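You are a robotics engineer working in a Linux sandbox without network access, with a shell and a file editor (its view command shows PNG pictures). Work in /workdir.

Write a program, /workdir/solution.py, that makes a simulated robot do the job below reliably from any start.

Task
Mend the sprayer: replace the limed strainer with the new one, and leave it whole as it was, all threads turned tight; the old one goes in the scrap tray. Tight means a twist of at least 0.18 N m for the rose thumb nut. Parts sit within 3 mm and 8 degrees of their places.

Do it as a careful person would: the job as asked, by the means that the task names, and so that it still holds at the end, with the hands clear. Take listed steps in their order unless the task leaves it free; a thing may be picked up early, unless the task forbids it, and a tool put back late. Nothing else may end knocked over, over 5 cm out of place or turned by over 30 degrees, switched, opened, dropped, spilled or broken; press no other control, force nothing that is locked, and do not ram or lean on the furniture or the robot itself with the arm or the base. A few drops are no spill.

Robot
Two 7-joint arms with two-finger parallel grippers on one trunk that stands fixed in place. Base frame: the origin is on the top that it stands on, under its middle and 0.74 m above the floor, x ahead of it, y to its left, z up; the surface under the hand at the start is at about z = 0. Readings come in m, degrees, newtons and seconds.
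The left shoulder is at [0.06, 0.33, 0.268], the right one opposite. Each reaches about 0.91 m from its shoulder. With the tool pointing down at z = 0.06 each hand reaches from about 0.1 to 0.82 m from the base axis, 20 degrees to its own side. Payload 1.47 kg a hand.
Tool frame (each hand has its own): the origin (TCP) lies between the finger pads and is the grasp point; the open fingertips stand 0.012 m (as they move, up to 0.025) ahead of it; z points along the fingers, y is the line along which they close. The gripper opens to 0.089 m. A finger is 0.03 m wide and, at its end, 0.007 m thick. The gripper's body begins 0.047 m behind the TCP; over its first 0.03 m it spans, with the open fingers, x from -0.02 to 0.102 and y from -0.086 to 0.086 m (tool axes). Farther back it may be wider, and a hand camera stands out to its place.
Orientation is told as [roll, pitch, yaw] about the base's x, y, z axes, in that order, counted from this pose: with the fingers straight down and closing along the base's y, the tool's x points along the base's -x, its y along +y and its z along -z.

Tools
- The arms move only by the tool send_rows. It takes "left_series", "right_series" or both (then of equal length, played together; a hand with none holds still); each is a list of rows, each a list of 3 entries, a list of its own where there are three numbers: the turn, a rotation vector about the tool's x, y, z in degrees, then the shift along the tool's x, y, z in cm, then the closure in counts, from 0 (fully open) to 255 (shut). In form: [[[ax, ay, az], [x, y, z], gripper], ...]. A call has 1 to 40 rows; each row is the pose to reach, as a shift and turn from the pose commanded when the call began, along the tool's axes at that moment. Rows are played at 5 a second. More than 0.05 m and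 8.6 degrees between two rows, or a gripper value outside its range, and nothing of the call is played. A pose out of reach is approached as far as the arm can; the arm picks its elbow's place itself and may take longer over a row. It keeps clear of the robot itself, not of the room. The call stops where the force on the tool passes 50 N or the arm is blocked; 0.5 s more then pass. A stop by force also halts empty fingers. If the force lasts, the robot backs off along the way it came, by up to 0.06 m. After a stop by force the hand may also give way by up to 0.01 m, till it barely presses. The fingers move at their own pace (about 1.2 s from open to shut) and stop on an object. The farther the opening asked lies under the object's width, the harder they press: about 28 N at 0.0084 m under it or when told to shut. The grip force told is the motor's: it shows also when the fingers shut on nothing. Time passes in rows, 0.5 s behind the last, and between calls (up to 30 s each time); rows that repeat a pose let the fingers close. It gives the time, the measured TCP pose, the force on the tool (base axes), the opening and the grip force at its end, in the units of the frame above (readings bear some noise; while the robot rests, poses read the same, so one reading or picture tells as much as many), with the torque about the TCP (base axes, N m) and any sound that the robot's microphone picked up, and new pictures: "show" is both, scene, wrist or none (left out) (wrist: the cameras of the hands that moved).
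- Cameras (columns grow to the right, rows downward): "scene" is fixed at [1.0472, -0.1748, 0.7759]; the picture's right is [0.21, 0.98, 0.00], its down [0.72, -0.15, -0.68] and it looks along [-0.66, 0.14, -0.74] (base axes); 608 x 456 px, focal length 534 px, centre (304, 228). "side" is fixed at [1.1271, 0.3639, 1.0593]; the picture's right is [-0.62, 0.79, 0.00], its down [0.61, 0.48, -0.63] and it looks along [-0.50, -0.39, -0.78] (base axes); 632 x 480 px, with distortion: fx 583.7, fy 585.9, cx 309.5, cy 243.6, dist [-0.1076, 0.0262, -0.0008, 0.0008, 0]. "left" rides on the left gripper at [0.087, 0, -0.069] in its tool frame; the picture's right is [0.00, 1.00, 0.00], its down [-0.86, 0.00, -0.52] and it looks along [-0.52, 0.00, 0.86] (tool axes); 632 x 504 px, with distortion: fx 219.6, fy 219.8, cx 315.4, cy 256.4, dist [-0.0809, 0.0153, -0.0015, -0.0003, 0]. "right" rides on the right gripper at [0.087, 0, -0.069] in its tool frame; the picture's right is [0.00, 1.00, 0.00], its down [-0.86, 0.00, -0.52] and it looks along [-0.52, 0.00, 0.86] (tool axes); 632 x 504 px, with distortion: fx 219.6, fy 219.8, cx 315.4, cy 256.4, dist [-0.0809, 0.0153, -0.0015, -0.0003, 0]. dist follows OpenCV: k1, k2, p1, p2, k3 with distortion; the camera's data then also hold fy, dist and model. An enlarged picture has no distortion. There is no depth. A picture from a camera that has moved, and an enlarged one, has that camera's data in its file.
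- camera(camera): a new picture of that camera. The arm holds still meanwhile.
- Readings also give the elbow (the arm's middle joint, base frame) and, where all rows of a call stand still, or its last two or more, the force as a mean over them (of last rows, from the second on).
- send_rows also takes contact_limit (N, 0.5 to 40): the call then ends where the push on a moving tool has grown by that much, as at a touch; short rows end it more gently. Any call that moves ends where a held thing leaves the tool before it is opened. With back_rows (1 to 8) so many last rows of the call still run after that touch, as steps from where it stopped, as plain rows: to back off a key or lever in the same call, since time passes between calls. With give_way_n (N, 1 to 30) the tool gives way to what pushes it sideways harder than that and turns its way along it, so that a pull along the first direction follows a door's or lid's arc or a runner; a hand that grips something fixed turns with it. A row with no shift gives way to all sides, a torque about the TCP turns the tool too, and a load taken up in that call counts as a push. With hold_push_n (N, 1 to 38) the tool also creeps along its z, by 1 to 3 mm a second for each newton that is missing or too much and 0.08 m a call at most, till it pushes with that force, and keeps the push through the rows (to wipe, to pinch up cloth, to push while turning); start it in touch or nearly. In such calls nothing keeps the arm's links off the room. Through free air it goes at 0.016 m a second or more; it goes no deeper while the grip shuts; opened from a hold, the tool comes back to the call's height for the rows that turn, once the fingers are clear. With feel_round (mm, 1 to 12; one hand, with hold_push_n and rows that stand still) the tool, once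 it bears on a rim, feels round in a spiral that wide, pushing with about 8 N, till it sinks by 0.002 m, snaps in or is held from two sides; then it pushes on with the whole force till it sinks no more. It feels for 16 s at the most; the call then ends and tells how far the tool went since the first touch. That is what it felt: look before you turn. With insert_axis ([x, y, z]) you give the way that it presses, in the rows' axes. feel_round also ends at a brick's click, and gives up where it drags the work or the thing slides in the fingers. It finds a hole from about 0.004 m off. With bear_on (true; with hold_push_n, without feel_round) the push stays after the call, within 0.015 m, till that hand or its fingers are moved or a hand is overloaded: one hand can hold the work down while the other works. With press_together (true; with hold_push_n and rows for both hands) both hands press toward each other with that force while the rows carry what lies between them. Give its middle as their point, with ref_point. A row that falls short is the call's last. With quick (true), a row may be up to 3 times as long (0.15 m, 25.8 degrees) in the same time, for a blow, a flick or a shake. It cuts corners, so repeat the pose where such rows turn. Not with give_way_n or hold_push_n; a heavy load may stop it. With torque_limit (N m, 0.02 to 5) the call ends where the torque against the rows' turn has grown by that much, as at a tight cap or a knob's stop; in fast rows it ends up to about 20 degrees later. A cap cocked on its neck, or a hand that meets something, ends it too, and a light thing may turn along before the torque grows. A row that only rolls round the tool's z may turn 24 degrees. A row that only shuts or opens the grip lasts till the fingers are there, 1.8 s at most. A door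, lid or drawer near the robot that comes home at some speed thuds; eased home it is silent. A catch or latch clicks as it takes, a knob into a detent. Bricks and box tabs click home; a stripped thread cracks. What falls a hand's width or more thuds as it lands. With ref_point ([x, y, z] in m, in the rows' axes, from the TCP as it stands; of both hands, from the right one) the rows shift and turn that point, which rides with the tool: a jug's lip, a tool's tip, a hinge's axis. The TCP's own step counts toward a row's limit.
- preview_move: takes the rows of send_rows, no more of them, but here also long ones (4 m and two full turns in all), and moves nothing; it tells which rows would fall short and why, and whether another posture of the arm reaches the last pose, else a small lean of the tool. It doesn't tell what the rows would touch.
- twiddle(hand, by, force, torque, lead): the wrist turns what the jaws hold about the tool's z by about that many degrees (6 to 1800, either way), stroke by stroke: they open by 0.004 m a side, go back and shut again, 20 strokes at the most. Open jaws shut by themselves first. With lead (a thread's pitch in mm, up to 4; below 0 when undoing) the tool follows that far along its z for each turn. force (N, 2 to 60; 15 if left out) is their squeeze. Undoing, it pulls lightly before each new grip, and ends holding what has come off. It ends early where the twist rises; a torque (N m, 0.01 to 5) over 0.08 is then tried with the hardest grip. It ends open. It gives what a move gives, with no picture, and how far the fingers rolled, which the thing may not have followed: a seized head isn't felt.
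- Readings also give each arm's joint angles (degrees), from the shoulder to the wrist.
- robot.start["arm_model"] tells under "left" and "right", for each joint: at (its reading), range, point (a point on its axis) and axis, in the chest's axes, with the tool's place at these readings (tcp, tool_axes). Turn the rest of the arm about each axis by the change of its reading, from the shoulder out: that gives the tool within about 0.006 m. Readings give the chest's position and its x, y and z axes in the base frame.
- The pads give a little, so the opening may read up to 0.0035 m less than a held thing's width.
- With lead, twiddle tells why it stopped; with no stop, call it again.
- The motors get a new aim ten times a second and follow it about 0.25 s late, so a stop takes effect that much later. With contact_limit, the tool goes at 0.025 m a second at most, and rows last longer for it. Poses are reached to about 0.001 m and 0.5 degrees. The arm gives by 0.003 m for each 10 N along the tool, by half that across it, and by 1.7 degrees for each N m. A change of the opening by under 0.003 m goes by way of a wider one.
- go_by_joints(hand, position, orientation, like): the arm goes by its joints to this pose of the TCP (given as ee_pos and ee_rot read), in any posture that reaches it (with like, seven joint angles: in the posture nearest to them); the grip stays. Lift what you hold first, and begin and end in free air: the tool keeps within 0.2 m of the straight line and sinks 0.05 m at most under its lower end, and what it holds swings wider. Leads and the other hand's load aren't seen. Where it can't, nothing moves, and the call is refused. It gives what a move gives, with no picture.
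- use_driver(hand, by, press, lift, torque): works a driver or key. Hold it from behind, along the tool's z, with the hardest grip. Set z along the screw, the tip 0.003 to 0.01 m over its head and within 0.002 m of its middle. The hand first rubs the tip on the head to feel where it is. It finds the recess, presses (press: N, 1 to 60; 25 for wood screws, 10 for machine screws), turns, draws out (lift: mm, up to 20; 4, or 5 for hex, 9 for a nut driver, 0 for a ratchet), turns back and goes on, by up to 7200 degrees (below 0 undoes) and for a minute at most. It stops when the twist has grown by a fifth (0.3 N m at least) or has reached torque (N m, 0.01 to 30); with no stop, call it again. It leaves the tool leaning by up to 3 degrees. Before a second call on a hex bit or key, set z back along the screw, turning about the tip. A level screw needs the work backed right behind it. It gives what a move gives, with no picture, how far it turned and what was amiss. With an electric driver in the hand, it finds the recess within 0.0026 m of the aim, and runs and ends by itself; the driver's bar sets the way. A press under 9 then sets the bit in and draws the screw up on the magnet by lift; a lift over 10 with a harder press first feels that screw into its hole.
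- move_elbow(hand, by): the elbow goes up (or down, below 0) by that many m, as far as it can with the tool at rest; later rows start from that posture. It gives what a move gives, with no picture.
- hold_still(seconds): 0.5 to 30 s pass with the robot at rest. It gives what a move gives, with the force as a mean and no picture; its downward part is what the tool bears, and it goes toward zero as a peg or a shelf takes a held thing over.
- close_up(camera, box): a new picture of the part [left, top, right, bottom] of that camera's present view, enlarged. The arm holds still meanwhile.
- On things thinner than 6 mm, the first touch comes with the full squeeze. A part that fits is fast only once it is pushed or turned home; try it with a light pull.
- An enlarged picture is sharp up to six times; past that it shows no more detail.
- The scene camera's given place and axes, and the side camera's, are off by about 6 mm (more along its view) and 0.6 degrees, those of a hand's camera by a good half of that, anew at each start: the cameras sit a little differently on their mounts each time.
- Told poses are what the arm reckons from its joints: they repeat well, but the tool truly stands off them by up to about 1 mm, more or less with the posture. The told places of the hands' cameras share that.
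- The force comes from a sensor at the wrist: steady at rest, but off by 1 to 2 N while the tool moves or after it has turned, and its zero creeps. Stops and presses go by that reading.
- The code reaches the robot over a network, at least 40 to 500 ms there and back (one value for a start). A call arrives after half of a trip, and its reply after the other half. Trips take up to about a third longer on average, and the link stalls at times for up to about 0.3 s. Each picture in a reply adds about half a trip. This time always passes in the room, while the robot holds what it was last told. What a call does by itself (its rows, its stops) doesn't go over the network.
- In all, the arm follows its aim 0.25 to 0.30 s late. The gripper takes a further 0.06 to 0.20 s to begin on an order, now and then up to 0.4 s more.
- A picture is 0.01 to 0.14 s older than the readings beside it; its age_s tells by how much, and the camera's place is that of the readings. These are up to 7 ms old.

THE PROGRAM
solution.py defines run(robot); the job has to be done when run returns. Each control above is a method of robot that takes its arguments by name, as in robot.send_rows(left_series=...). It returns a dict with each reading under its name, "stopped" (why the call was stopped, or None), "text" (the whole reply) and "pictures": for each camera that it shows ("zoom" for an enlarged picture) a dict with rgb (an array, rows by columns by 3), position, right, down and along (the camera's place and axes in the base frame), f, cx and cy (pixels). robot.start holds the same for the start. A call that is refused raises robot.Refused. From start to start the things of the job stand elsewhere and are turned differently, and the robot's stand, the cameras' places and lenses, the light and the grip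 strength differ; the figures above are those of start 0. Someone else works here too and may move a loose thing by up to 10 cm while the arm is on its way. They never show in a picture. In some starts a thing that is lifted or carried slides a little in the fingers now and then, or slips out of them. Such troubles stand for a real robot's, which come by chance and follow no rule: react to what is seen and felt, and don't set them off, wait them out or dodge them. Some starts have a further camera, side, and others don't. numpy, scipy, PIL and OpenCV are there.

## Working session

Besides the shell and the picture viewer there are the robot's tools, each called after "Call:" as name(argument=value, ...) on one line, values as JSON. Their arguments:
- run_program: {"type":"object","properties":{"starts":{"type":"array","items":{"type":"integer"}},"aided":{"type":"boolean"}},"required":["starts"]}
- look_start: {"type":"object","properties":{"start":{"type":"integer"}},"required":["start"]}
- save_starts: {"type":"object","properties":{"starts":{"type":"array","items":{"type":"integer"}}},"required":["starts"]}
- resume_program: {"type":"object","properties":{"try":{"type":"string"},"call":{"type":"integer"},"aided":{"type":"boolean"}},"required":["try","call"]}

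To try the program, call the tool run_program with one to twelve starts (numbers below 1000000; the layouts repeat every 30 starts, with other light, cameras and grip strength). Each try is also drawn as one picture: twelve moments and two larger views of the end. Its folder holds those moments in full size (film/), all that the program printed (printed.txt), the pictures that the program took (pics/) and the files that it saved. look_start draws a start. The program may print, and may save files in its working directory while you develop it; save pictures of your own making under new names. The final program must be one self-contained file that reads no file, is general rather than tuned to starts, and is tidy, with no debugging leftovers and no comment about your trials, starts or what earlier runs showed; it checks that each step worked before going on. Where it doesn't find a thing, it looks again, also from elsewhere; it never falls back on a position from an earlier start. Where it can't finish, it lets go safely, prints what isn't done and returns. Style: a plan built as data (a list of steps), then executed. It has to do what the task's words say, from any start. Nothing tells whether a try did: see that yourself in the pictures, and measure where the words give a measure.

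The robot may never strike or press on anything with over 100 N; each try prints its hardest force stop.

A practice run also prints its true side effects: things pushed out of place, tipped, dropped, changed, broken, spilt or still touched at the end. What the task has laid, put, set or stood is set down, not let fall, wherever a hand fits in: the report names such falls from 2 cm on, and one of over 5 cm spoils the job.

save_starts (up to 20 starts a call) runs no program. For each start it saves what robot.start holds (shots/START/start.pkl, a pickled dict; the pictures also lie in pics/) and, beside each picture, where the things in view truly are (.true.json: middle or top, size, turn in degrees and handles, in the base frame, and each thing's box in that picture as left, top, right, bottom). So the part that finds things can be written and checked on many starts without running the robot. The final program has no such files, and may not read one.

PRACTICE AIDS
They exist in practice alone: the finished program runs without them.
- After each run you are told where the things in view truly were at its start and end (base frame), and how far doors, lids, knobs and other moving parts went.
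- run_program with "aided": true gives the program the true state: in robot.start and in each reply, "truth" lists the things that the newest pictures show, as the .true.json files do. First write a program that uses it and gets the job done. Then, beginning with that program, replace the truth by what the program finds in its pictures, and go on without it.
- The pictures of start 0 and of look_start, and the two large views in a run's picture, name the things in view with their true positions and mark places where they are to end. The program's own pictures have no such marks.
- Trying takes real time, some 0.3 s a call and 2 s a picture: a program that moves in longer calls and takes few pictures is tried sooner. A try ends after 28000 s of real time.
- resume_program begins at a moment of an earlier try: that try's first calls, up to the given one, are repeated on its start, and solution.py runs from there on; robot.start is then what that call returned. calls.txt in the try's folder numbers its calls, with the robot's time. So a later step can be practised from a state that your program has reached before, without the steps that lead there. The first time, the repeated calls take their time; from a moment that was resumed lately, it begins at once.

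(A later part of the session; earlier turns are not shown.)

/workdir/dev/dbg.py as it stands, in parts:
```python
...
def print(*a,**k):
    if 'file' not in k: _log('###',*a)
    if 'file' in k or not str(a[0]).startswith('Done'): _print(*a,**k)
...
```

```bash
cd /workdir; cat src/b_vision.py
```

```text
# --------------------------------------------------------------------- seeing

def ramp(values, start, width):
    return np.clip((values - start) / width + 0.5, 0, 1)


def blurred(image, sigma):
    return cv2.GaussianBlur(image, (0, 0), max(float(sigma), 0.3))


def white_balance(rgb):
    """Channel gains that make the grey things in a picture neutral."""
    image = rgb.astype(np.float32) / 255
    _, saturation, value = cv2.split(cv2.cvtColor(image, cv2.COLOR_RGB2HSV))
    greys = image[(saturation < 0.25) & (value > 0.2) & (value < 0.95)]
    if len(greys) < 1000:
        return np.ones(3, np.float32)
    return 1 / np.median(greys / greys.mean(1, keepdims=True), 0)


class View:
    """A picture with its camera. mount corrects the camera's told place and axes."""

    def __init__(self, camera, picture, gains, mount):
        told = np.array([picture["right"], picture["down"], picture["along"]], float).T
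        self.camera = camera
        self.origin = picture["position"] + told @ mount[:3]
        self.axes = told @ rotation(mount[3:])
        self.focal = np.array([picture["f"], picture.get("fy", picture["f"])])
        self.middle = np.array([picture["cx"], picture["cy"]]) - 0.5
        self.distortion = picture.get("dist", np.zeros(5))
        self.image = picture["rgb"].astype(np.float32) * (gains / 255).astype(np.float32)
        self.size = np.array(self.image.shape[1::-1])
        self._tints, self._edges = {}, {}

    def project(self, points):
        x, y, z = np.moveaxis((points - self.origin) @ self.axes, -1, 0)
        x, y = x / np.maximum(z, 1e-3), y / np.maximum(z, 1e-3)
        k1, k2, p1, p2, _ = self.distortion
        r2 = x * x + y * y
        if k1 or k2:
            gain = 1 + r2 * (k1 + k2 * r2)
            x, y = (x * gain + 2 * p1 * x * y + p2 * (r2 + 2 * x * x),
                    y * gain + 2 * p2 * x * y + p1 * (r2 + 2 * y * y))
        pixels = np.stack([x, y], -1) * self.focal + self.middle
        return np.where(((z > 0.01) & (r2 < 5))[..., None], pixels, -1000.0)

    def scale(self, point):
        """Pixels per metre at a point."""
        return self.focal[0] / np.linalg.norm(point - self.origin)

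    def onto_height(self, point, z):
        """Slides a point along its line of sight to a known height."""
        ray = point - self.origin
        return self.origin + ray * (z - self.origin[2]) / ray[2]

    @cached_property
    def unhidden(self):
        """Zero where the robot's mast stands in the picture, else one."""
        mask = np.ones(self.image.shape[:2], np.float32)
        for *centre, radius in MAST_BALLS:
            cv2.circle(mask, self.project(centre).astype(int).tolist(), int(radius * self.scale(centre)), 0, -1)
        return mask

    @cached_property
    def hsv(self):
        return cv2.split(cv2.cvtColor(blurred(self.image, 0.8), cv2.COLOR_RGB2HSV))

    def tint(self, colour, glancing=False):
        """For each pixel, how much it has that colour, from 0 to 1."""
        if (colour, glancing) not in self._tints:
            hue, saturation, value = self.hsv
            low, high, faint, pale, deep = COLOURS[colour]
            self._tints[colour, glancing] = (
                ramp(np.abs(wrap(hue - (low + high) / 2)), (high - low) / 2, -6) * ramp(value, 0.09, 0.06)
                * ramp(saturation, faint if glancing else pale, 0.1) * ramp(saturation, deep, -0.1))
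        return self._tints[colour, glancing]

    @cached_property
    def _edge_field(self):
        """Edge strength, evened out locally, times (cos, sin) of twice the normal's angle."""
        logs = np.log(blurred(self.image, 1.3) + 0.08)
        grey = logs.mean(2, keepdims=True)
        layers = np.concatenate([grey, 1.5 * (logs - grey)], 2)
        dx, dy = (cv2.Sobel(layers, cv2.CV_32F, *order) / 8 for order in ((1, 0), (0, 1)))
        xx, yy, xy = (dx * dx).sum(2), (dy * dy).sum(2), (dx * dy).sum(2)
        strength = np.sqrt(xx + yy) + 1e-6
        grain = 0.005 + 2.5 * np.median(strength)
        peak = cv2.dilate(strength, np.ones((7, 7), np.uint8))
        weight = 1 / (peak ** 2 + grain ** 2)
        return np.stack([(xx - yy) * weight, 2 * xy * weight], -1).astype(np.float32)

    def edges(self, sigma):
        """The edge field, spread over about sigma pixels."""
        sigma = max(1, round(sigma))
        if sigma not in self._edges:
            self._edges[sigma] = blurred(self._edge_field, sigma) * float(np.hypot(1, sigma / 1.5))
        return self._edges[sigma]


def sample(image, pixels):
    """Bilinear values of an image at an array of pixels; zero outside it."""
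    flat = pixels.reshape(-1, 2).astype(np.float32)
    padded = np.concatenate([flat, np.zeros((-len(flat) % 512, 2), np.float32)])
    values = cv2.remap(image, padded.reshape(-1, 512, 2), None, cv2.INTER_LINEAR)
    return values.reshape(len(padded), -1)[:len(flat)].reshape(pixels.shape[:-1] + image.shape[2:])


@cache
def outline(part):
    """A part's edges and its coloured skin: points, tangents and the normals of the adjoining faces.

    They are given about its waist, with x toward the camera and z on its axis.
    """
    def arc(radius, depth, angles, slopes=(0, 0), fan=1.0):
        angles, slopes = np.asarray(angles, float), np.radians(slopes) * np.sign(part.waist - depth)
        normals = np.cos(slopes)[:, None] * heading(fan * angles)[:, None] + np.outer(np.sin(slopes), UP)
        return radius * heading(angles) + (part.waist - depth) * UP, heading(angles + 90), normals

    depths, rims = np.linspace(part.bands[0], part.bands[-1], 12)[1:-1], (part.bands[0], part.bands[-1])
    outer = [(radius, depth) for radius, depth in part.rings if radius > 0.6 * part.radius]
    edges = [arc(*ring, range(0, 360, 18), (60 if ring in outer else 90, 90)) for ring in part.rings]
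    edges += [arc(part.radius, depth, range(0, 360, 10), (0, 45 * (depth in rims)))
              for depth in part.bands if part is not STUD]
    edges += [arc(part.radius, depth, (-84, 84), fan=0.0) for depth in depths]
    edges += [arc(part.boss, depth, (-84, 84), (60, 60), fan=0.0)
              for depth in np.linspace(rims[1], part.height, 9)[2:-1] if part.boss]
    skin = [arc(part.radius, depth, spread(60, 20)) for depth in depths[::3]]
    skin += [arc(radius - 0.0025, depth, range(0, 360, 15), (90, 90)) for radius, depth in outer
             if part is not ROSE or depth > 0]
    return [[np.concatenate(column) for column in zip(*arcs)] for arcs in (edges, skin)]


def match(view, part, poses, slack):
    """How well the edges and the colour agree with poses (rows of centre and axis)."""
    centres, axes = poses[:, :3], unit(poses[:, 3:])
    sight = view.origin - centres
    across = unit(np.cross(axes, sight) + 1e-9)
    frames = np.stack([np.cross(across, axes), across, axes], 1)
    eye = np.sum(frames * sight[:, None], 2)

    def pixels(points):
        return view.project(centres[:, None] + points @ frames)

    def visible_mean(values, points, normals, if_hidden):
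        facing = np.max([eye @ face.T - np.sum(points * face, 1) for face in normals.swapaxes(0, 1)], 0)
        weights = ramp(facing / np.linalg.norm(eye, axis=1, keepdims=True), 0.12, 0.12)
        return ((weights * values).sum(1) + 2 * if_hidden) / (weights.sum(1) + 2)

    (points, tangents, normals), (skin, _, skin_normals) = outline(part)
    places = pixels(points)
    u, v = np.moveaxis(unit(pixels(points + 1e-4 * tangents) - places), -1, 0)
    found = sample(view.edges(slack * view.scale(np.round(centres.mean(0), 2))), places)
    along = np.tanh(found[..., 0] * (v * v - u * u) - found[..., 1] * 2 * u * v)
    return (visible_mean(along, points, normals, 0.0),
            visible_mean(sample(view.tint(part.colour, glancing=True), pixels(skin)), skin, skin_normals, 0.5))


class Fit(NamedTuple):
    pose: Pose
    edge: float
    colour: float

    @property
    def good(self):
        return self.edge > 0.25 and self.colour > 0.15

    @property
    def clear(self):
        return self.good and self.edge > 0.3

    @property
    def sure(self):
        return self.good and self.edge > 0.42

    @property
    def merit(self):
        return self.edge + 0.3 * min(self.colour, 0.3)


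def best_fit(fits):
    return max(fits, key=lambda fit: fit.merit, default=None)


def refine(view, part, pose, shifts, turns):
    """Fits a part's outline near a pose, free along shifts and about turns (None: any lean)."""
    if turns is None:
        turns = np.linalg.svd(pose.axis[None])[2][1:]
    shifts, turns = np.reshape(shifts, (-1, 3)), np.reshape(turns, (-1, 3))
    top = pose.centre + part.waist * pose.axis

    def poses(values):
        axes = unit(pose.axis + np.cross(values[:, len(shifts):] @ turns, pose.axis))
        return np.hstack([top + values[:, :len(shifts)] @ shifts - part.waist * axes, axes])

    values = np.zeros(len(shifts) + len(turns))
    for slack, step in ((0.0008, 0.001), (0.0003, 0.0004), (0.00012, 0.0002)):
        steps = [step] * len(shifts) + [step / part.radius] * len(turns)
        values, _ = climb(lambda v: match(view, part, poses(v), slack)[0], values, steps, 1)
    found = poses(values[None])
    edge, colour = match(view, part, found, 0.0002)
    return Fit(Pose(found[0, :3], found[0, 3:]), float(edge[0]), float(colour[0]))


def fit_part(view, part, guesses, shifts=LEVEL, turns=()):
    """The best fit that the most promising of many guessed poses lead to."""
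    edge, colour = in_batches(lambda poses: match(view, part, poses, 0.001), guesses)
    # Glare can bleach a top face, so one of the rankings asks for little colour.
    starts = {k for enough in (1, 0.2) for k in np.argsort(-edge - 0.5 * np.minimum(colour, enough))[:3]}
    return best_fit(refine(view, part, Pose(*np.split(guesses[k], 2)), shifts, turns) for k in starts)


def guesses_round(centre, axis, reach, step=0.002):
    """Poses on a level grid round a centre."""
    centres = centre + grid(spread(reach, step), spread(reach, step), [0.0])
    return np.hstack([centres, np.broadcast_to(axis, centres.shape)])


def fit_upright(view, part, centre, reach):
    """Fits a part that stands upright at a known height."""
    return fit_part(view, part, guesses_round(centre, UP, reach, min(0.002, reach / 4)))


def fit_resting(view, part, near, reach, floor):
    """Fits a loose part near a point, whether it stands, lies, leans or is upside down."""
    def guesses(leans, yaw_step):
        axes = [tool_axes(yaw, 180 - lean)[:, 2] for lean in leans for yaw in np.arange(0.0, 360, yaw_step)]
        return np.vstack([guesses_round(view.onto_height(near, floor + part.below(axis[2])), axis, reach, reach / 8)
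                          for axis in axes])

    def is_sunk(pose):
        return floor + part.below(pose.axis[2]) - pose.centre[2] > 0.06 * view.origin[2]

    fits = [fit_upright(view, part, view.onto_height(near, floor + part.foot), reach)]
    if not part.two_way:
        fits.append(fit_part(view, part, guesses([180], 360)))
    if not best_fit(fits).sure:
        fits.append(fit_part(view, part, guesses([90], 10), turns=UP))
    best = best_fit(fits)
    if best.sure:
        return best
    leans, shifts = (20, 45, 70) if part.two_way else (20, 45, 70, 115, 155), [*LEVEL, 3 * unit(near - view.origin)]
    leaning = [refine(view, part, fits[-1].pose, shifts, None), fit_part(view, part, guesses(leans, 30), shifts, None)]
    return best_fit([best] + [fit for fit in leaning if fit.merit > best.merit + 0.05 and not is_sunk(fit.pose)])


def fit_held(view, part, expected, axes):
    """Fits a part between the pads of a tool with these axes, where it may have slid or swung."""
    x, y, z = axes.T
    sight = unit(expected.centre - view.origin)
    moves = grid(spread(0.012, 0.002), spread(0.016, 0.002), spread(48, 8))
    guesses = np.hstack([expected.centre + moves[:, :2] @ [x, z],
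                         rotation(np.outer(moves[:, 2], y)) @ expected.axis])
    moved = fit_part(view, part, guesses, [np.cross(sight, y), y, 3 * sight], y)
    unmoved = refine(view, part, expected, [np.cross(expected.axis, y), y], ())
    near = np.linalg.norm(unmoved.pose.centre - expected.centre) < 0.002
    return unmoved if unmoved.edge > (0.85 if near else 1) * moved.edge else moved


def behind_leaflet(leaflet, origin, points):
    """Which points the leaflet's sheet hides from a camera."""
    eye, ends = seen_from(leaflet, origin), seen_from(leaflet, points)
    normal = np.array([0, -LEAFLET_TOP, LEAFLET_LEAN])
    with np.errstate(divide="ignore", invalid="ignore"):
        share = (eye @ normal) / ((eye - ends) @ normal)
        hit = eye + (ends - eye) * share[..., None]
    return ((share > 0) & (share < 1.05) & (np.abs(hit[..., 0]) < LEAFLET_WIDTH / 2 + 0.015)
            & (hit[..., 2] > 0.02) & (hit[..., 2] < LEAFLET_TOP + 0.01))


def sightings(views, colour, radius, height, leaflet=None):
    """Places where blobs of a colour and size show: (point, views that show it), best first."""
    cell = 0.004
    xs, ys = np.arange(-0.35, 1.05, cell), np.arange(-0.9, 0.9, cell)
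    points = grid(xs, ys, [height]).reshape(len(xs), len(ys), 3)
    answers = []
    for view in views:
        tint = sample(view.tint(colour), view.project(points))
        if leaflet is not None:
            tint[behind_leaflet(leaflet, view.origin, points)] = 0
        blob = blurred(tint, 0.7 * radius / cell) - 1.2 * blurred(tint, 2.2 * radius / cell)
        answers.append(blurred(cv2.dilate(np.clip(blob, 0, 1), np.ones((5, 5), np.uint8)), 2))
    total, found = np.sum(answers, 0), []
    while len(found) < 5 and total.max() > 0.06:
        index = np.unravel_index(np.argmax(total), total.shape)
        order = np.argsort([-answer[index] for answer in answers])
        found.append((points[index], [views[k] for k in order if answers[k][index] > 0.03]))
        total[np.linalg.norm(points - points[index], axis=-1) < 0.04 + radius] = 0
    return found


def find_handle(views, axis):
    """The yaw at which the sprayer's black handle leaves its head."""
    yaws = np.arange(-180.0, 180.0, 2.0)
    places = grid([axis[0]], [axis[1]], yaws)
    spine = placed(places, grid(np.linspace(0.06, 0.17, 12), spread(0.008, 0.008), [0.056]))
    darkness = np.zeros(len(yaws))
    for view in views:
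        value = view.hsv[2]
        dark = ramp(value / np.median(value), 0.45, -0.3) * ramp(view.hsv[1], 0.4, -0.1) * view.unhidden
        seen = sample(dark, view.project(spine)).mean(1)
        darkness += seen - 0.5 * (np.roll(seen, 12) + np.roll(seen, -12))
    return float(yaws[np.argmax(darkness)]), float(darkness.max())


def find_leaflet(views, near):
    """The middle of the leaflet's front edge, by its print, and how well that agrees."""
    def scorer(shrink):
        ink = cv2.resize(LEAFLET_INK, None, fx=1 / shrink, fy=1 / shrink, interpolation=cv2.INTER_AREA)
        up, across = ((np.arange(n) + 0.5) / n for n in ink.shape)
        up, across = grid(1 - up, across - 0.5).T
        sheet = np.stack([across * LEAFLET_WIDTH, up * LEAFLET_LEAN, up * LEAFLET_TOP], 1)
        shades = [-np.log(0.1 + blurred(view.image.mean(2), 0.006 * shrink * view.scale(near)))
                  for view in views]

        def score(places):
            points, total = placed(places, sheet), np.zeros(len(places))
            normals = unit(LEAFLET_LEAN * UP + LEAFLET_TOP * heading(places[:, 2] - 90))
            for view, shade in zip(views, shades):
                rows = np.sum(unit(view.origin - points.mean(1)) * normals, 1) > 0.2
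                if rows.any():
                    pixels = view.project(points[rows])
                    weights = sample(view.unhidden, pixels)
                    count = weights.sum(1, keepdims=True) + 1e-6
                    a, b = (weights * (v - (weights * v).sum(1, keepdims=True) / count)
                            for v in (sample(shade, pixels), ink.ravel()))
                    agreement = (a * b).sum(1) / np.sqrt(((a * a).sum(1) + 0.1) * (b * b).sum(1) + 1e-6)
                    total[rows] += np.maximum(agreement, 0) ** 3 * weights.mean(1)
            return total
        return score

    places = grid(near[0] + spread(0.45, 0.025), near[1] + spread(0.45, 0.025), np.arange(0, 360, 10.0))
    coarse, fine = scorer(2), scorer(1)
    starts = [climb(coarse, start, (0.012, 0.012, 5), 1)[0] for start in best_of(coarse, places, 12)]
    place, value = max((climb(fine, start, (0.008, 0.008, 3), 2) for start in starts), key=lambda r: r[1])
    return Place(*place), value


def fit_tray(view, near):
    """The tray's place near a point, and how well its red outline on the grey bench agrees."""
    red = blurred(view.tint("red"), 0.0015 * view.scale(near))
    gaudy = ramp(view.hsv[1], 0.35, 0.1)

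    def along_border(image, places, margin, z):
        a, b, t = TRAY_HALF[0] + margin, TRAY_HALF[1] + margin, spread(0.8, 0.2)
        border = np.concatenate([grid(a * t, [-b, b], [z]), grid([-a, a], b * t, [z])])
        return sample(image, view.project(placed(places, border)))

    def score(places):
        rim = along_border(red, places, -0.004, TRAY_TOP)
        outside = np.minimum(along_border(red, places, 0.005, TRAY_TOP), along_border(red, places, 0.005, 0))
        return (rim - outside).mean(1) - np.maximum(along_border(gaudy, places, 0.04, 0).mean(1) - 0.3, 0)

    places = grid(near[0] + spread(0.06, 0.006), near[1] + spread(0.06, 0.006), np.arange(0, 180, 10.0))
    place, value = max((climb(score, start, (0.003, 0.003, 4), 2) for start in best_of(score, places, 4)),
                       key=lambda result: result[1])
    return Place(*place), value


def solve_mount(views, points, height):
    """How a hand camera sits off its told place, from views of one point at a known height.

    Gives the correction, the point and the largest disagreement that is left.
    """
    rows, sides = [np.diag([1 / 0.004] * 3 + [1 / 0.4] * 3 + [0, 0])], [np.zeros(8)]
    for view, point in zip(views, points):
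        ray = unit(point - view.origin)
        weight = (np.eye(3) - 0.75 * np.outer(ray, ray)) / 0.0002
        turning = np.radians(np.cross(view.axes.T, point - view.origin).T)
        rows.append(weight @ np.hstack([view.axes, turning, -np.eye(3)[:, :2]]))
        sides.append(weight @ (height * UP - point))
    matrix, side = np.vstack(rows), np.concatenate(sides)
    answer = np.linalg.lstsq(matrix, side, rcond=None)[0]
    return answer[:6], at_height(answer[6:], height), 0.0002 * np.abs(matrix @ answer - side)[8:].max()


class Eyes:
    """Takes pictures, and keeps what is known about each camera."""

    def __init__(self, robot, arms):
        self.robot, self.arms = robot, arms
        self.first = robot.start["pictures"]
        self.gains = {name: white_balance(picture["rgb"]) for name, picture in self.first.items()}
        self.mounts = {name: np.zeros(6) for name in self.first}
        self.first_tools = {side: arm.tool for side, arm in arms.items()}

    def on_tool(self, camera):
        """The told place of a hand's camera in its tool's frame."""
        return self.first_tools[camera].inward(self.first[camera]["position"])

    def shoot(self, camera, box=None):
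        """A new picture. A hand's camera is placed by the readings of its settled arm."""
        arm = self.arms.get(camera)
        if arm:
            arm.settle()
        reply = self.robot.close_up(camera=camera, box=box) if box else self.robot.camera(camera=camera)
        picture = reply["pictures"]["zoom" if box else camera]
        return dict(picture, position=arm.tool.outward(self.on_tool(camera))) if arm else picture

    def view(self, camera, picture):
        return View(camera, picture, self.gains[camera], self.mounts[camera])

    def first_views(self):
        return [self.view(camera, picture) for camera, picture in self.first.items()]

    def look(self, camera):
        return self.view(camera, self.shoot(camera))

    def zoom(self, camera, point, reach):
        """An enlarged picture that shows about that far round a point."""
        wide = self.view(camera, self.first[camera])
        if camera in self.arms:
            point = self.first_tools[camera].outward(self.arms[camera].tool.inward(point))
        sight = unit(point - wide.origin)
        across = unit(np.cross(sight, wide.axes[:, 1]))
        ring = reach * heading(np.arange(0, 360, 45))[:, :2] @ [across, np.cross(sight, across)]
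        pixels = wide.project(point + ring)
        low = np.clip(pixels.min(0), 0, wide.size - 24)
        high = np.clip(pixels.max(0), low + 24, wide.size)
        return self.view(camera, self.shoot(camera, [*low.tolist(), *high.tolist()]))
```

Call:
run_program(starts=[210,211,212,213,214,215,216,217,218,219,220,221])

```text
start 210: the program ran to its end; ended at 459 s after 256 calls; force stops 0; side effects: none; picture: runs/031_start210/film.png
truly, at the start (base frame, m): new strainer middle [0.265, 0.057, 0.011], turned 170.0 degrees; spray rose middle [0.4, -0.05, 0.092], turned -90.0 degrees; rose thumb nut middle [0.4, -0.05, 0.116], turned -90.0 degrees; gun scrap top [0.675, -0.04, 0.004], turned -4.0 degrees; leaflet middle [0.544, 0.205, 0.133], turned 13.0 degrees
truly, at the end (base frame, m): new strainer middle [0.399, -0.05, 0.092], turned 140.0 degrees; spray rose middle [0.4, -0.05, 0.092], turned -90.0 degrees; rose thumb nut middle [0.4, -0.05, 0.116], turned 162.0 degrees; limed strainer middle [0.677, -0.035, 0.015], turned -103.0 degrees; gun scrap top [0.675, -0.04, 0.004], turned -4.0 degrees; leaflet middle [0.544, 0.205, 0.133], turned 13.0 degrees; scrap tray middle [0.675, -0.04, 0.014], turned -4.0 degrees
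Done: find the things on the bench.
Done: bring a hand over the sprayer.
Done: measure the sprayer.
Done: undo the thumb nut and lay it aside.
Done: lift the rose off and lay it aside.
Done: put the limed strainer in the scrap tray.
Done: put the new strainer on the stud.
Done: put the rose back.
Done: put the thumb nut back.
Done: run the thumb nut down its thread.
The thumb nut is down on the rose, turned to 0.26 N m.
Done: turn the thumb nut tight.
Done: take the hand clear.

start 211: the program ran to its end; ended at 506 s after 299 calls; force stops 0; side effects: none; picture: runs/031_start211/film.png
truly, at the start (base frame, m): new strainer middle [0.843, -0.002, 0.011], turned -98.0 degrees; spray rose middle [0.6, 0.05, 0.092], turned 90.0 degrees; rose thumb nut middle [0.6, 0.05, 0.116], turned 90.0 degrees; gun scrap top [0.243, 0.124, 0.004], turned 163.0 degrees; leaflet middle [0.462, -0.145, 0.133], turned 176.0 degrees; scrap tray middle [0.243, 0.124, 0.014], turned 163.0 degrees
truly, at the end (base frame, m): new strainer middle [0.6, 0.049, 0.092], turned -158.0 degrees; spray rose middle [0.6, 0.051, 0.092], turned 90.0 degrees; rose thumb nut middle [0.6, 0.05, 0.116], turned -13.0 degrees; limed strainer middle [0.247, 0.13, 0.015], turned 48.0 degrees; gun scrap top [0.243, 0.124, 0.004], turned 163.0 degrees; leaflet middle [0.462, -0.145, 0.133], turned 176.0 degrees; scrap tray middle [0.243, 0.124, 0.014], turned 163.0 degrees
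Done: find the things on the bench.
Done: bring a hand over the sprayer.
Done: measure the sprayer.
Done: undo the thumb nut and lay it aside.
Done: lift the rose off and lay it aside.
Done: put the limed strainer in the scrap tray.
Done: put the new strainer on the stud.
Done: put the rose back.
Done: put the thumb nut back.
Done: run the thumb nut down its thread.
The thumb nut is down on the rose, turned to 0.29 N m.
Done: turn the thumb nut tight.
Done: take the hand clear.

start 212: the program ran to its end; ended at 568 s after 328 calls; force stops 0; side effects: none; picture: runs/031_start212/film.png
truly, at the start (base frame, m): new strainer middle [0.276, -0.047, 0.011], turned 39.0 degrees; spray rose middle [0.4, -0.05, 0.092], turned -90.0 degrees; rose thumb nut middle [0.4, -0.05, 0.116], turned -90.0 degrees; gun scrap top [0.709, -0.055, 0.004], turned -15.0 degrees; leaflet middle [0.354, 0.133, 0.133], turned 5.0 degrees
truly, at the end (base frame, m): new strainer middle [0.4, -0.051, 0.092], turned 24.0 degrees; spray rose middle [0.4, -0.05, 0.092], turned -37.0 degrees; rose thumb nut middle [0.4, -0.05, 0.116], turned 162.0 degrees; limed strainer middle [0.709, -0.056, 0.015], turned -152.0 degrees; gun scrap top [0.709, -0.055, 0.004], turned -15.0 degrees; leaflet middle [0.353, 0.135, 0.133], turned 6.0 degrees; scrap tray middle [0.709, -0.055, 0.014], turned -15.0 degrees
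Done: find the things on the bench.
Done: bring a hand over the sprayer.
Done: measure the sprayer.
Done: undo the thumb nut and lay it aside.
Setback while trying to lift the rose off and lay it aside: the rose left the fingers.
Done: lift the rose off and lay it aside.
Done: put the limed strainer in the scrap tray.
Done: put the new strainer on the stud.
Done: put the rose back.
Done: put the thumb nut back.
Done: run the thumb nut down its thread.
The thumb nut is down on the rose, turned to 0.29 N m.
Done: turn the thumb nut tight.
Done: take the hand clear.

start 213: the program ran to its end; ended at 438 s after 256 calls; force stops 0; side effects: none; picture: runs/031_start213/film.png
truly, at the start (base frame, m): new strainer middle [0.725, 0.104, 0.011], turned 160.0 degrees; spray rose middle [0.6, 0.05, 0.092], turned 90.0 degrees; rose thumb nut middle [0.6, 0.05, 0.116], turned 90.0 degrees; gun scrap top [0.303, 0.173, 0.004], turned 156.0 degrees; leaflet middle [0.61, -0.139, 0.133], turned 175.0 degrees; scrap tray middle [0.303, 0.173, 0.014], turned 156.0 degrees
truly, at the end (base frame, m): new strainer middle [0.6, 0.05, 0.092], turned 145.0 degrees; spray rose middle [0.6, 0.051, 0.092], turned 91.0 degrees; rose thumb nut middle [0.6, 0.05, 0.116], turned -15.0 degrees; limed strainer middle [0.302, 0.176, 0.015], turned 40.0 degrees; gun scrap top [0.303, 0.173, 0.004], turned 156.0 degrees; leaflet middle [0.61, -0.139, 0.133], turned 175.0 degrees; scrap tray middle [0.303, 0.173, 0.014], turned 156.0 degrees
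Done: find the things on the bench.
Done: bring a hand over the sprayer.
Done: measure the sprayer.
Done: undo the thumb nut and lay it aside.
Done: lift the rose off and lay it aside.
Done: put the limed strainer in the scrap tray.
Done: put the new strainer on the stud.
Done: put the rose back.
Done: put the thumb nut back.
Done: run the thumb nut down its thread.
The thumb nut is down on the rose, turned to 0.28 N m.
Done: turn the thumb nut tight.
Done: take the hand clear.

start 214: the program ran to its end; ended at 446 s after 260 calls; force stops 0; side effects: none; picture: runs/031_start214/film.png
truly, at the start (base frame, m): new strainer middle [0.246, 0.141, 0.011], turned -67.0 degrees; spray rose middle [0.2, 0.05, 0.092], turned -180.0 degrees; rose thumb nut middle [0.2, 0.05, 0.116], turned -180.0 degrees; gun scrap top [0.254, -0.271, 0.004], turned -76.0 degrees; leaflet middle [0.496, 0.051, 0.133], turned -100.0 degrees; scrap tray middle [0.254, -0.271, 0.014], turned -76.0 degrees
truly, at the end (base frame, m): new strainer middle [0.2, 0.05, 0.092], turned -82.0 degrees; spray rose middle [0.2, 0.05, 0.092], turned -180.0 degrees; rose thumb nut middle [0.2, 0.05, 0.116], turned 68.0 degrees; limed strainer middle [0.257, -0.272, 0.015], turned 179.0 degrees; gun scrap top [0.254, -0.271, 0.004], turned -76.0 degrees; leaflet middle [0.496, 0.051, 0.133], turned -100.0 degrees
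Done: find the things on the bench.
Done: bring a hand over the sprayer.
Done: measure the sprayer.
Done: undo the thumb nut and lay it aside.
Done: lift the rose off and lay it aside.
Done: put the limed strainer in the scrap tray.
Done: put the new strainer on the stud.
Done: put the rose back.
Done: put the thumb nut back.
Done: run the thumb nut down its thread.
The thumb nut is down on the rose, turned to 0.29 N m.
Done: turn the thumb nut tight.
Done: take the hand clear.

start 215: the program ran to its end; ended at 446 s after 253 calls; force stops 0; side effects: none; picture: runs/031_start215/film.png
truly, at the start (base frame, m): new strainer middle [0.582, 0.218, 0.011], turned 144.0 degrees; spray rose middle [0.6, 0.05, 0.092], turned 90.0 degrees; rose thumb nut middle [0.6, 0.05, 0.116], turned 90.0 degrees; gun scrap top [0.291, 0.178, 0.004], turned 167.0 degrees; leaflet middle [0.59, -0.191, 0.133], turned 160.0 degrees; scrap tray middle [0.291, 0.178, 0.014], turned 167.0 degrees
truly, at the end (base frame, m): new strainer middle [0.6, 0.051, 0.092], turned 124.0 degrees; spray rose middle [0.6, 0.051, 0.092], turned 90.0 degrees; rose thumb nut middle [0.6, 0.05, 0.116], turned -15.0 degrees; limed strainer middle [0.295, 0.179, 0.015], turned 62.0 degrees; gun scrap top [0.291, 0.178, 0.004], turned 167.0 degrees; leaflet middle [0.59, -0.191, 0.133], turned 160.0 degrees; scrap tray middle [0.291, 0.178, 0.014], turned 167.0 degrees
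Done: find the things on the bench.
Done: bring a hand over the sprayer.
Done: measure the sprayer.
Done: undo the thumb nut and lay it aside.
Done: lift the rose off and lay it aside.
Done: put the limed strainer in the scrap tray.
Done: put the new strainer on the stud.
Done: put the rose back.
Done: put the thumb nut back.
Done: run the thumb nut down its thread.
The thumb nut is down on the rose, turned to 0.30 N m.
Done: turn the thumb nut tight.
Done: take the hand clear.

start 216: the program ran to its end; ended at 419 s after 263 calls; force stops 0; side effects: none; picture: runs/031_start216/film.png
truly, at the start (base frame, m): new strainer middle [0.214, -0.248, 0.011], turned 89.0 degrees; spray rose middle [0.1, -0.15, 0.092], turned 0.0 degrees; rose thumb nut middle [0.1, -0.15, 0.116], turned 0.0 degrees; gun scrap top [0.189, 0.155, 0.004], turned 118.0 degrees; scrap tray middle [0.189, 0.155, 0.014], turned 118.0 degrees
truly, at the end (base frame, m): new strainer middle [0.099, -0.15, 0.092], turned 135.0 degrees; spray rose middle [0.1, -0.149, 0.092], turned 0.0 degrees; rose thumb nut middle [0.1, -0.15, 0.116], turned -111.0 degrees; limed strainer middle [0.187, 0.156, 0.015], turned -2.0 degrees; gun scrap top [0.189, 0.155, 0.004], turned 118.0 degrees; leaflet middle [-0.217, -0.072, 0.133], turned 74.0 degrees; scrap tray middle [0.189, 0.155, 0.014], turned 118.0 degrees
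Done: find the things on the bench.
Done: bring a hand over the sprayer.
Done: measure the sprayer.
Done: undo the thumb nut and lay it aside.
Done: lift the rose off and lay it aside.
Done: put the limed strainer in the scrap tray.
Done: put the new strainer on the stud.
Done: put the rose back.
Done: put the thumb nut back.
Done: run the thumb nut down its thread.
The thumb nut is down on the rose, turned to 0.27 N m.
Done: turn the thumb nut tight.
Done: take the hand clear.

start 217: the program ran to its end; ended at 545 s after 270 calls; force stops 0; side effects: none; picture: runs/031_start217/film.png
truly, at the start (base frame, m): new strainer middle [0.69, 0.082, 0.011], turned 128.0 degrees; spray rose middle [0.6, 0.05, 0.092], turned 90.0 degrees; rose thumb nut middle [0.6, 0.05, 0.116], turned 90.0 degrees; gun scrap top [0.274, 0.137, 0.004], turned 177.0 degrees; leaflet middle [0.645, -0.181, 0.133], turned 175.0 degrees; scrap tray middle [0.274, 0.137, 0.014], turned 177.0 degrees
truly, at the end (base frame, m): new strainer middle [0.6, 0.049, 0.092], turned 126.0 degrees; spray rose middle [0.6, 0.05, 0.092], turned 90.0 degrees; rose thumb nut middle [0.6, 0.05, 0.116], turned -12.0 degrees; limed strainer middle [0.275, 0.141, 0.015], turned 76.0 degrees; gun scrap top [0.274, 0.137, 0.004], turned 177.0 degrees; leaflet middle [0.645, -0.181, 0.133], turned 175.0 degrees; scrap tray middle [0.274, 0.137, 0.014], turned 177.0 degrees
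Done: find the things on the bench.
Done: bring a hand over the sprayer.
Done: measure the sprayer.
Done: undo the thumb nut and lay it aside.
Done: lift the rose off and lay it aside.
Done: put the limed strainer in the scrap tray.
Done: put the new strainer on the stud.
Done: put the rose back.
Done: put the thumb nut back.
Done: run the thumb nut down its thread.
The thumb nut is down on the rose, turned to 0.26 N m.
Done: turn the thumb nut tight.
Done: take the hand clear.

start 218: the program ran to its end; ended at 486 s after 292 calls; force stops 0; side effects: none; picture: runs/031_start218/film.png
truly, at the start (base frame, m): new strainer middle [0.259, -0.038, 0.011], turned 50.0 degrees; spray rose middle [0.177, -0.106, 0.092], turned -135.0 degrees; rose thumb nut middle [0.177, -0.106, 0.116], turned -135.0 degrees; gun scrap top [0.341, -0.348, 0.004], turned -57.0 degrees; leaflet middle [0.431, 0.018, 0.133], turned -53.0 degrees; scrap tray middle [0.341, -0.348, 0.014], turned -57.0 degrees
truly, at the end (base frame, m): new strainer middle [0.177, -0.106, 0.092], turned 50.0 degrees; spray rose middle [0.177, -0.107, 0.092], turned -134.0 degrees; rose thumb nut middle [0.177, -0.106, 0.116], turned 41.0 degrees; limed strainer middle [0.345, -0.346, 0.015], turned 107.0 degrees; gun scrap top [0.341, -0.348, 0.004], turned -57.0 degrees; leaflet middle [0.431, 0.018, 0.133], turned -53.0 degrees; scrap tray middle [0.341, -0.348, 0.014], turned -57.0 degrees
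Done: find the things on the bench.
Done: bring a hand over the sprayer.
Done: measure the sprayer.
Done: undo the thumb nut and lay it aside.
Done: lift the rose off and lay it aside.
Done: put the limed strainer in the scrap tray.
Done: put the new strainer on the stud.
Done: put the rose back.
Done: put the thumb nut back.
Done: run the thumb nut down its thread.
The thumb nut is down on the rose, turned to 0.30 N m.
Done: turn the thumb nut tight.
Done: take the hand clear.

start 219: the program ran to its end; ended at 436 s after 271 calls; force stops 0; side effects: none; picture: runs/031_start219/film.png
truly, at the start (base frame, m): new strainer middle [0.076, -0.089, 0.011], turned -94.0 degrees; spray rose middle [0.25, -0.15, 0.092], turned -180.0 degrees; rose thumb nut middle [0.25, -0.15, 0.116], turned -180.0 degrees; gun scrap top [0.248, -0.446, 0.004], turned -121.0 degrees; leaflet middle [0.543, -0.298, 0.133], turned -69.0 degrees; scrap tray middle [0.248, -0.446, 0.014], turned -121.0 degrees
truly, at the end (base frame, m): spray rose middle [0.25, -0.149, 0.092], turned -180.0 degrees; rose thumb nut middle [0.25, -0.15, 0.116], turned 74.0 degrees; limed strainer middle [0.247, -0.452, 0.015], turned -32.0 degrees; gun scrap top [0.248, -0.446, 0.004], turned -121.0 degrees; leaflet middle [0.543, -0.298, 0.133], turned -69.0 degrees; scrap tray middle [0.248, -0.446, 0.014], turned -121.0 degrees
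Done: find the things on the bench.
Done: bring a hand over the sprayer.
Done: measure the sprayer.
Done: undo the thumb nut and lay it aside.
Done: lift the rose off and lay it aside.
Done: put the limed strainer in the scrap tray.
Done: put the new strainer on the stud.
Done: put the rose back.
Done: put the thumb nut back.
Done: run the thumb nut down its thread.
The thumb nut is down on the rose, turned to 0.32 N m.
Done: turn the thumb nut tight.
Done: take the hand clear.

start 220: the program ran to its end; ended at 462 s after 256 calls; force stops 0; side effects: none; picture: runs/031_start220/film.png
truly, at the start (base frame, m): new strainer middle [0.664, 0.224, 0.011], turned 55.0 degrees; spray rose middle [0.5, 0.05, 0.092], turned 90.0 degrees; rose thumb nut middle [0.5, 0.05, 0.116], turned 90.0 degrees; gun scrap top [0.183, 0.131, 0.004], turned -180.0 degrees; leaflet middle [0.574, -0.139, 0.133], turned -168.0 degrees; scrap tray middle [0.183, 0.131, 0.014], turned -180.0 degrees
truly, at the end (base frame, m): new strainer middle [0.501, 0.05, 0.092], turned 39.0 degrees; spray rose middle [0.5, 0.051, 0.092], turned 90.0 degrees; rose thumb nut middle [0.5, 0.05, 0.116], turned -25.0 degrees; limed strainer middle [0.183, 0.136, 0.015], turned 64.0 degrees; gun scrap top [0.183, 0.131, 0.004], turned -180.0 degrees; leaflet middle [0.574, -0.139, 0.133], turned -168.0 degrees
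Done: find the things on the bench.
Done: bring a hand over the sprayer.
Done: measure the sprayer.
Done: undo the thumb nut and lay it aside.
Done: lift the rose off and lay it aside.
Done: put the limed strainer in the scrap tray.
Done: put the new strainer on the stud.
Done: put the rose back.
Done: put the thumb nut back.
Done: run the thumb nut down its thread.
The thumb nut is down on the rose, turned to 0.28 N m.
Done: turn the thumb nut tight.
Done: take the hand clear.

start 221: the program ran to its end; ended at 487 s after 259 calls; force stops 0; side effects: none; picture: runs/031_start221/film.png
truly, at the start (base frame, m): new strainer middle [0.706, 0.039, 0.011], turned -180.0 degrees; spray rose middle [0.6, 0.05, 0.092], turned 90.0 degrees; rose thumb nut middle [0.6, 0.05, 0.116], turned 90.0 degrees; gun scrap top [0.25, -0.049, 0.004], turned 150.0 degrees; scrap tray middle [0.25, -0.049, 0.014], turned 150.0 degrees; leaflet middle [0.636, -0.143, 0.133], turned 169.0 degrees
truly, at the end (base frame, m): new strainer middle [0.6, 0.05, 0.092], turned -178.0 degrees; spray rose middle [0.6, 0.05, 0.092], turned 90.0 degrees; rose thumb nut middle [0.6, 0.05, 0.116], turned -13.0 degrees; limed strainer middle [0.255, -0.053, 0.015], turned -125.0 degrees; gun scrap top [0.25, -0.049, 0.004], turned 150.0 degrees; leaflet middle [0.636, -0.143, 0.133], turned 169.0 degrees
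Done: find the things on the bench.
Done: bring a hand over the sprayer.
Done: measure the sprayer.
Done: undo the thumb nut and lay it aside.
Done: lift the rose off and lay it aside.
Done: put the limed strainer in the scrap tray.
Done: put the new strainer on the stud.
Done: put the rose back.
Done: put the thumb nut back.
Done: run the thumb nut down its thread.
The thumb nut is down on the rose, turned to 0.27 N m.
Done: turn the thumb nut tight.
Done: take the hand clear.
```

View /workdir/runs/031_start212/film.png

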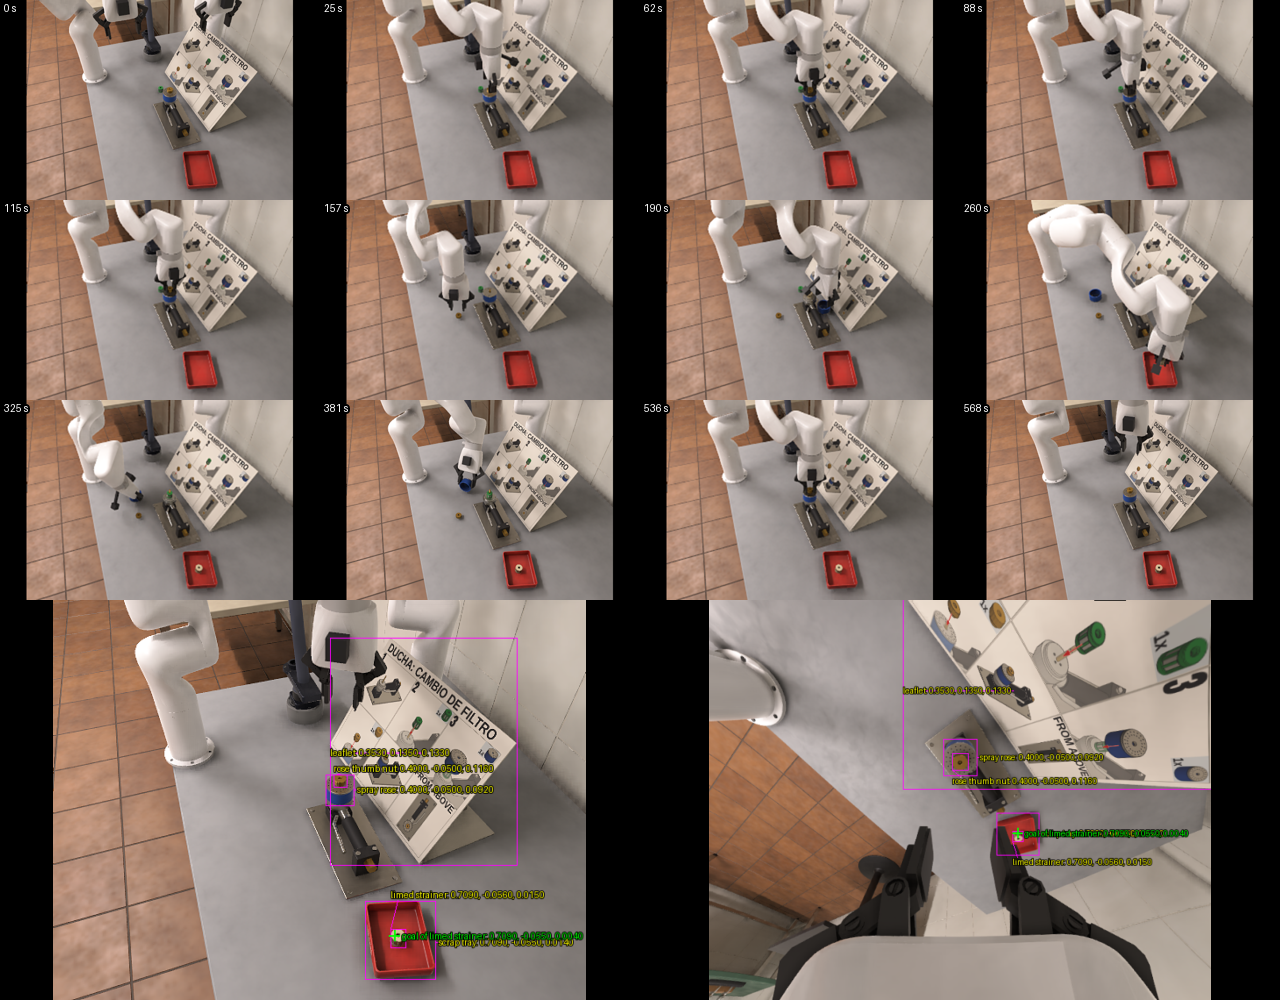

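```bash
cd /workdir; ls runs/031_start212 runs/031_start212/pics | grep -v json | tr '\n' ' '; echo; cut -c1-170 runs/031_start212/calls.txt | sed -n 85,165p; ls runs/031_start219/pics | grep -v json | tr '\n' ' '
```

```text
runs/031_start212: calls.txt film film.png pics printed.txt solution.py  runs/031_start212/pics: 000_left.png 000_right.png 000_scene.png 000_side.png 001_zoom.png 002_zoom.png 017_zoom.png 018_right.png 023_zoom.png 027_zoom.png 029_right.png 034_zoom.png 039_zoom.png 093_zoom.png 094_right.png 095_scene.png 096_side.png 100_zoom.png 105_zoom.png 110_zoom.png 115_zoom.png 124_zoom.png 125_right.png 127_scene.png 128_side.png 129_zoom.png 134_zoom.png 139_zoom.png 146_zoom.png 147_right.png 148_scene.png 149_side.png 155_zoom.png 160_zoom.png 164_zoom.png 168_zoom.png 175_zoom.png 180_right.png 185_right.png 186_zoom.png 191_zoom.png 195_zoom.png 196_right.png 200_zoom.png 207_zoom.png 211_zoom.png 216_zoom.png 220_zoom.png 225_zoom.png 232_zoom.png 233_right.png 234_scene.png 235_side.png 242_zoom.png 246_zoom.png 254_zoom.png 260_zoom.png 261_right.png 262_scene.png 263_side.png 267_zoom.png 271_zoom.png 278_zoom.png 284_zoom.png 288_zoom.png 295_zoom.png 300_zoom.png 306_zoom.png 311_zoom.png 317_zoom.png 321_zoom.png 347_zoom.png 352_zoom.png 369_zoom.png 
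85 156.2 s send_rows
86 157.4 s hold_still
87 157.6 s close_up
88 158.0 s preview_move
89 160.5 s send_rows
90 161.6 s move_elbow
91 162.8 s hold_still
92 162.9 s close_up
93 164.0 s send_rows
94 167.5 s send_rows
95 169.0 s send_rows
96 172.6 s send_rows
97 173.9 s send_rows
98 174.8 s send_rows
99 176.1 s hold_still
100 176.2 s close_up
101 176.5 s camera
102 176.7 s camera
103 176.9 s camera
104 177.2 s close_up
105 177.6 s preview_move
106 179.1 s send_rows
107 180.1 s move_elbow
108 181.3 s hold_still
109 181.5 s close_up
110 183.1 s preview_move
111 190.0 s send_rows
112 191.2 s hold_still
113 191.4 s close_up
114 195.3 s send_rows
115 198.4 s send_rows
116 199.9 s send_rows
117 201.8 s send_rows
118 203.1 s hold_still
119 203.2 s close_up
120 203.7 s camera
121 203.9 s camera
122 204.1 s camera
123 218.5 s preview_move
124 224.6 s send_rows
125 225.7 s move_elbow
126 226.9 s hold_still
127 227.0 s close_up
128 229.5 s send_rows
129 232.1 s send_rows
130 233.4 s hold_still
131 233.5 s close_up
132 235.1 s send_rows
133 236.5 s send_rows
134 237.7 s hold_still
135 237.9 s close_up
136 239.9 s preview_move
137 242.0 s send_rows
138 243.2 s hold_still
139 243.4 s close_up
140 244.4 s send_rows
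141 248.0 s send_rows
142 249.5 s send_rows
143 252.8 s send_rows
144 254.1 s hold_still
145 254.2 s close_up
146 254.8 s preview_move
147 260.1 s send_rows
148 261.3 s hold_still
149 261.5 s camera
150 262.2 s preview_move
151 264.7 s send_rows
152 265.9 s move_elbow
153 267.1 s hold_still
154 267.3 s camera
155 268.1 s close_up
156 270.5 s send_rows
157 273.2 s send_rows
158 274.4 s hold_still
159 274.6 s close_up
160 276.3 s send_rows
161 277.6 s send_rows
162 278.9 s hold_still
163 279.1 s close_up
164 279.5 s camera
165 280.4 s preview_move
000_left.png 000_right.png 000_scene.png 000_side.png 001_zoom.png 002_zoom.png 020_zoom.png 021_right.png 026_zoom.png 032_zoom.png 033_right.png 039_zoom.png 044_zoom.png 097_zoom.png 098_right.png 099_scene.png 100_side.png 105_zoom.png 110_zoom.png 114_zoom.png 120_zoom.png 127_zoom.png 128_right.png 129_scene.png 130_side.png 134_zoom.png 139_zoom.png 143_zoom.png 148_zoom.png 155_zoom.png 159_right.png 160_zoom.png 165_zoom.png 169_zoom.png 170_right.png 176_zoom.png 181_zoom.png 188_zoom.png 192_zoom.png 197_zoom.png 201_zoom.png 205_zoom.png 211_zoom.png 217_zoom.png 223_zoom.png 229_zoom.png 234_zoom.png 240_zoom.png 244_zoom.png 249_zoom.png 255_zoom.png 261_zoom.png 287_zoom.png 291_zoom.png 309_zoom.png 
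```

```bash
cd /workdir; python3 - <<'E'
from PIL import Image, ImageDraw
fs=['031_start212/pics/095_scene','031_start212/pics/127_scene','031_start212/pics/148_scene','031_start212/pics/139_zoom','031_start219/pics/197_zoom','031_start219/pics/201_zoom','031_start219/pics/229_zoom','031_start219/pics/309_zoom']
W,H=400,320; M=Image.new('RGB',(4*W,2*H))
for i,f in enumerate(fs):
    im=Image.open(f'runs/{f}.png').convert('RGB'); im.thumbnail((W,H)); ImageDraw.Draw(im).text((3,3),f,fill=(255,255,0)); M.paste(im,((i%4)*W,(i//4)*H))
M.save('/tmp/m31.png')
import numpy as np, cv2
a,b,c=[cv2.cvtColor(cv2.imread(f'runs/{f}.png'),cv2.COLOR_BGR2GRAY).astype(np.float32) for f in fs[:3]]
for n,x in (('after slip',b),('after pick',c)):
    box=(slice(130,230),slice(460,525))
    print(n,cv2.phaseCorrelate(a[box].copy(),x[box].copy()))
E
```

```text
after slip ((1.2307654600041502, -0.46002362662154894), 0.9107342502805922)
after pick ((1.2061816065130841, -0.45855176485419946), 0.8950324583053589)
```

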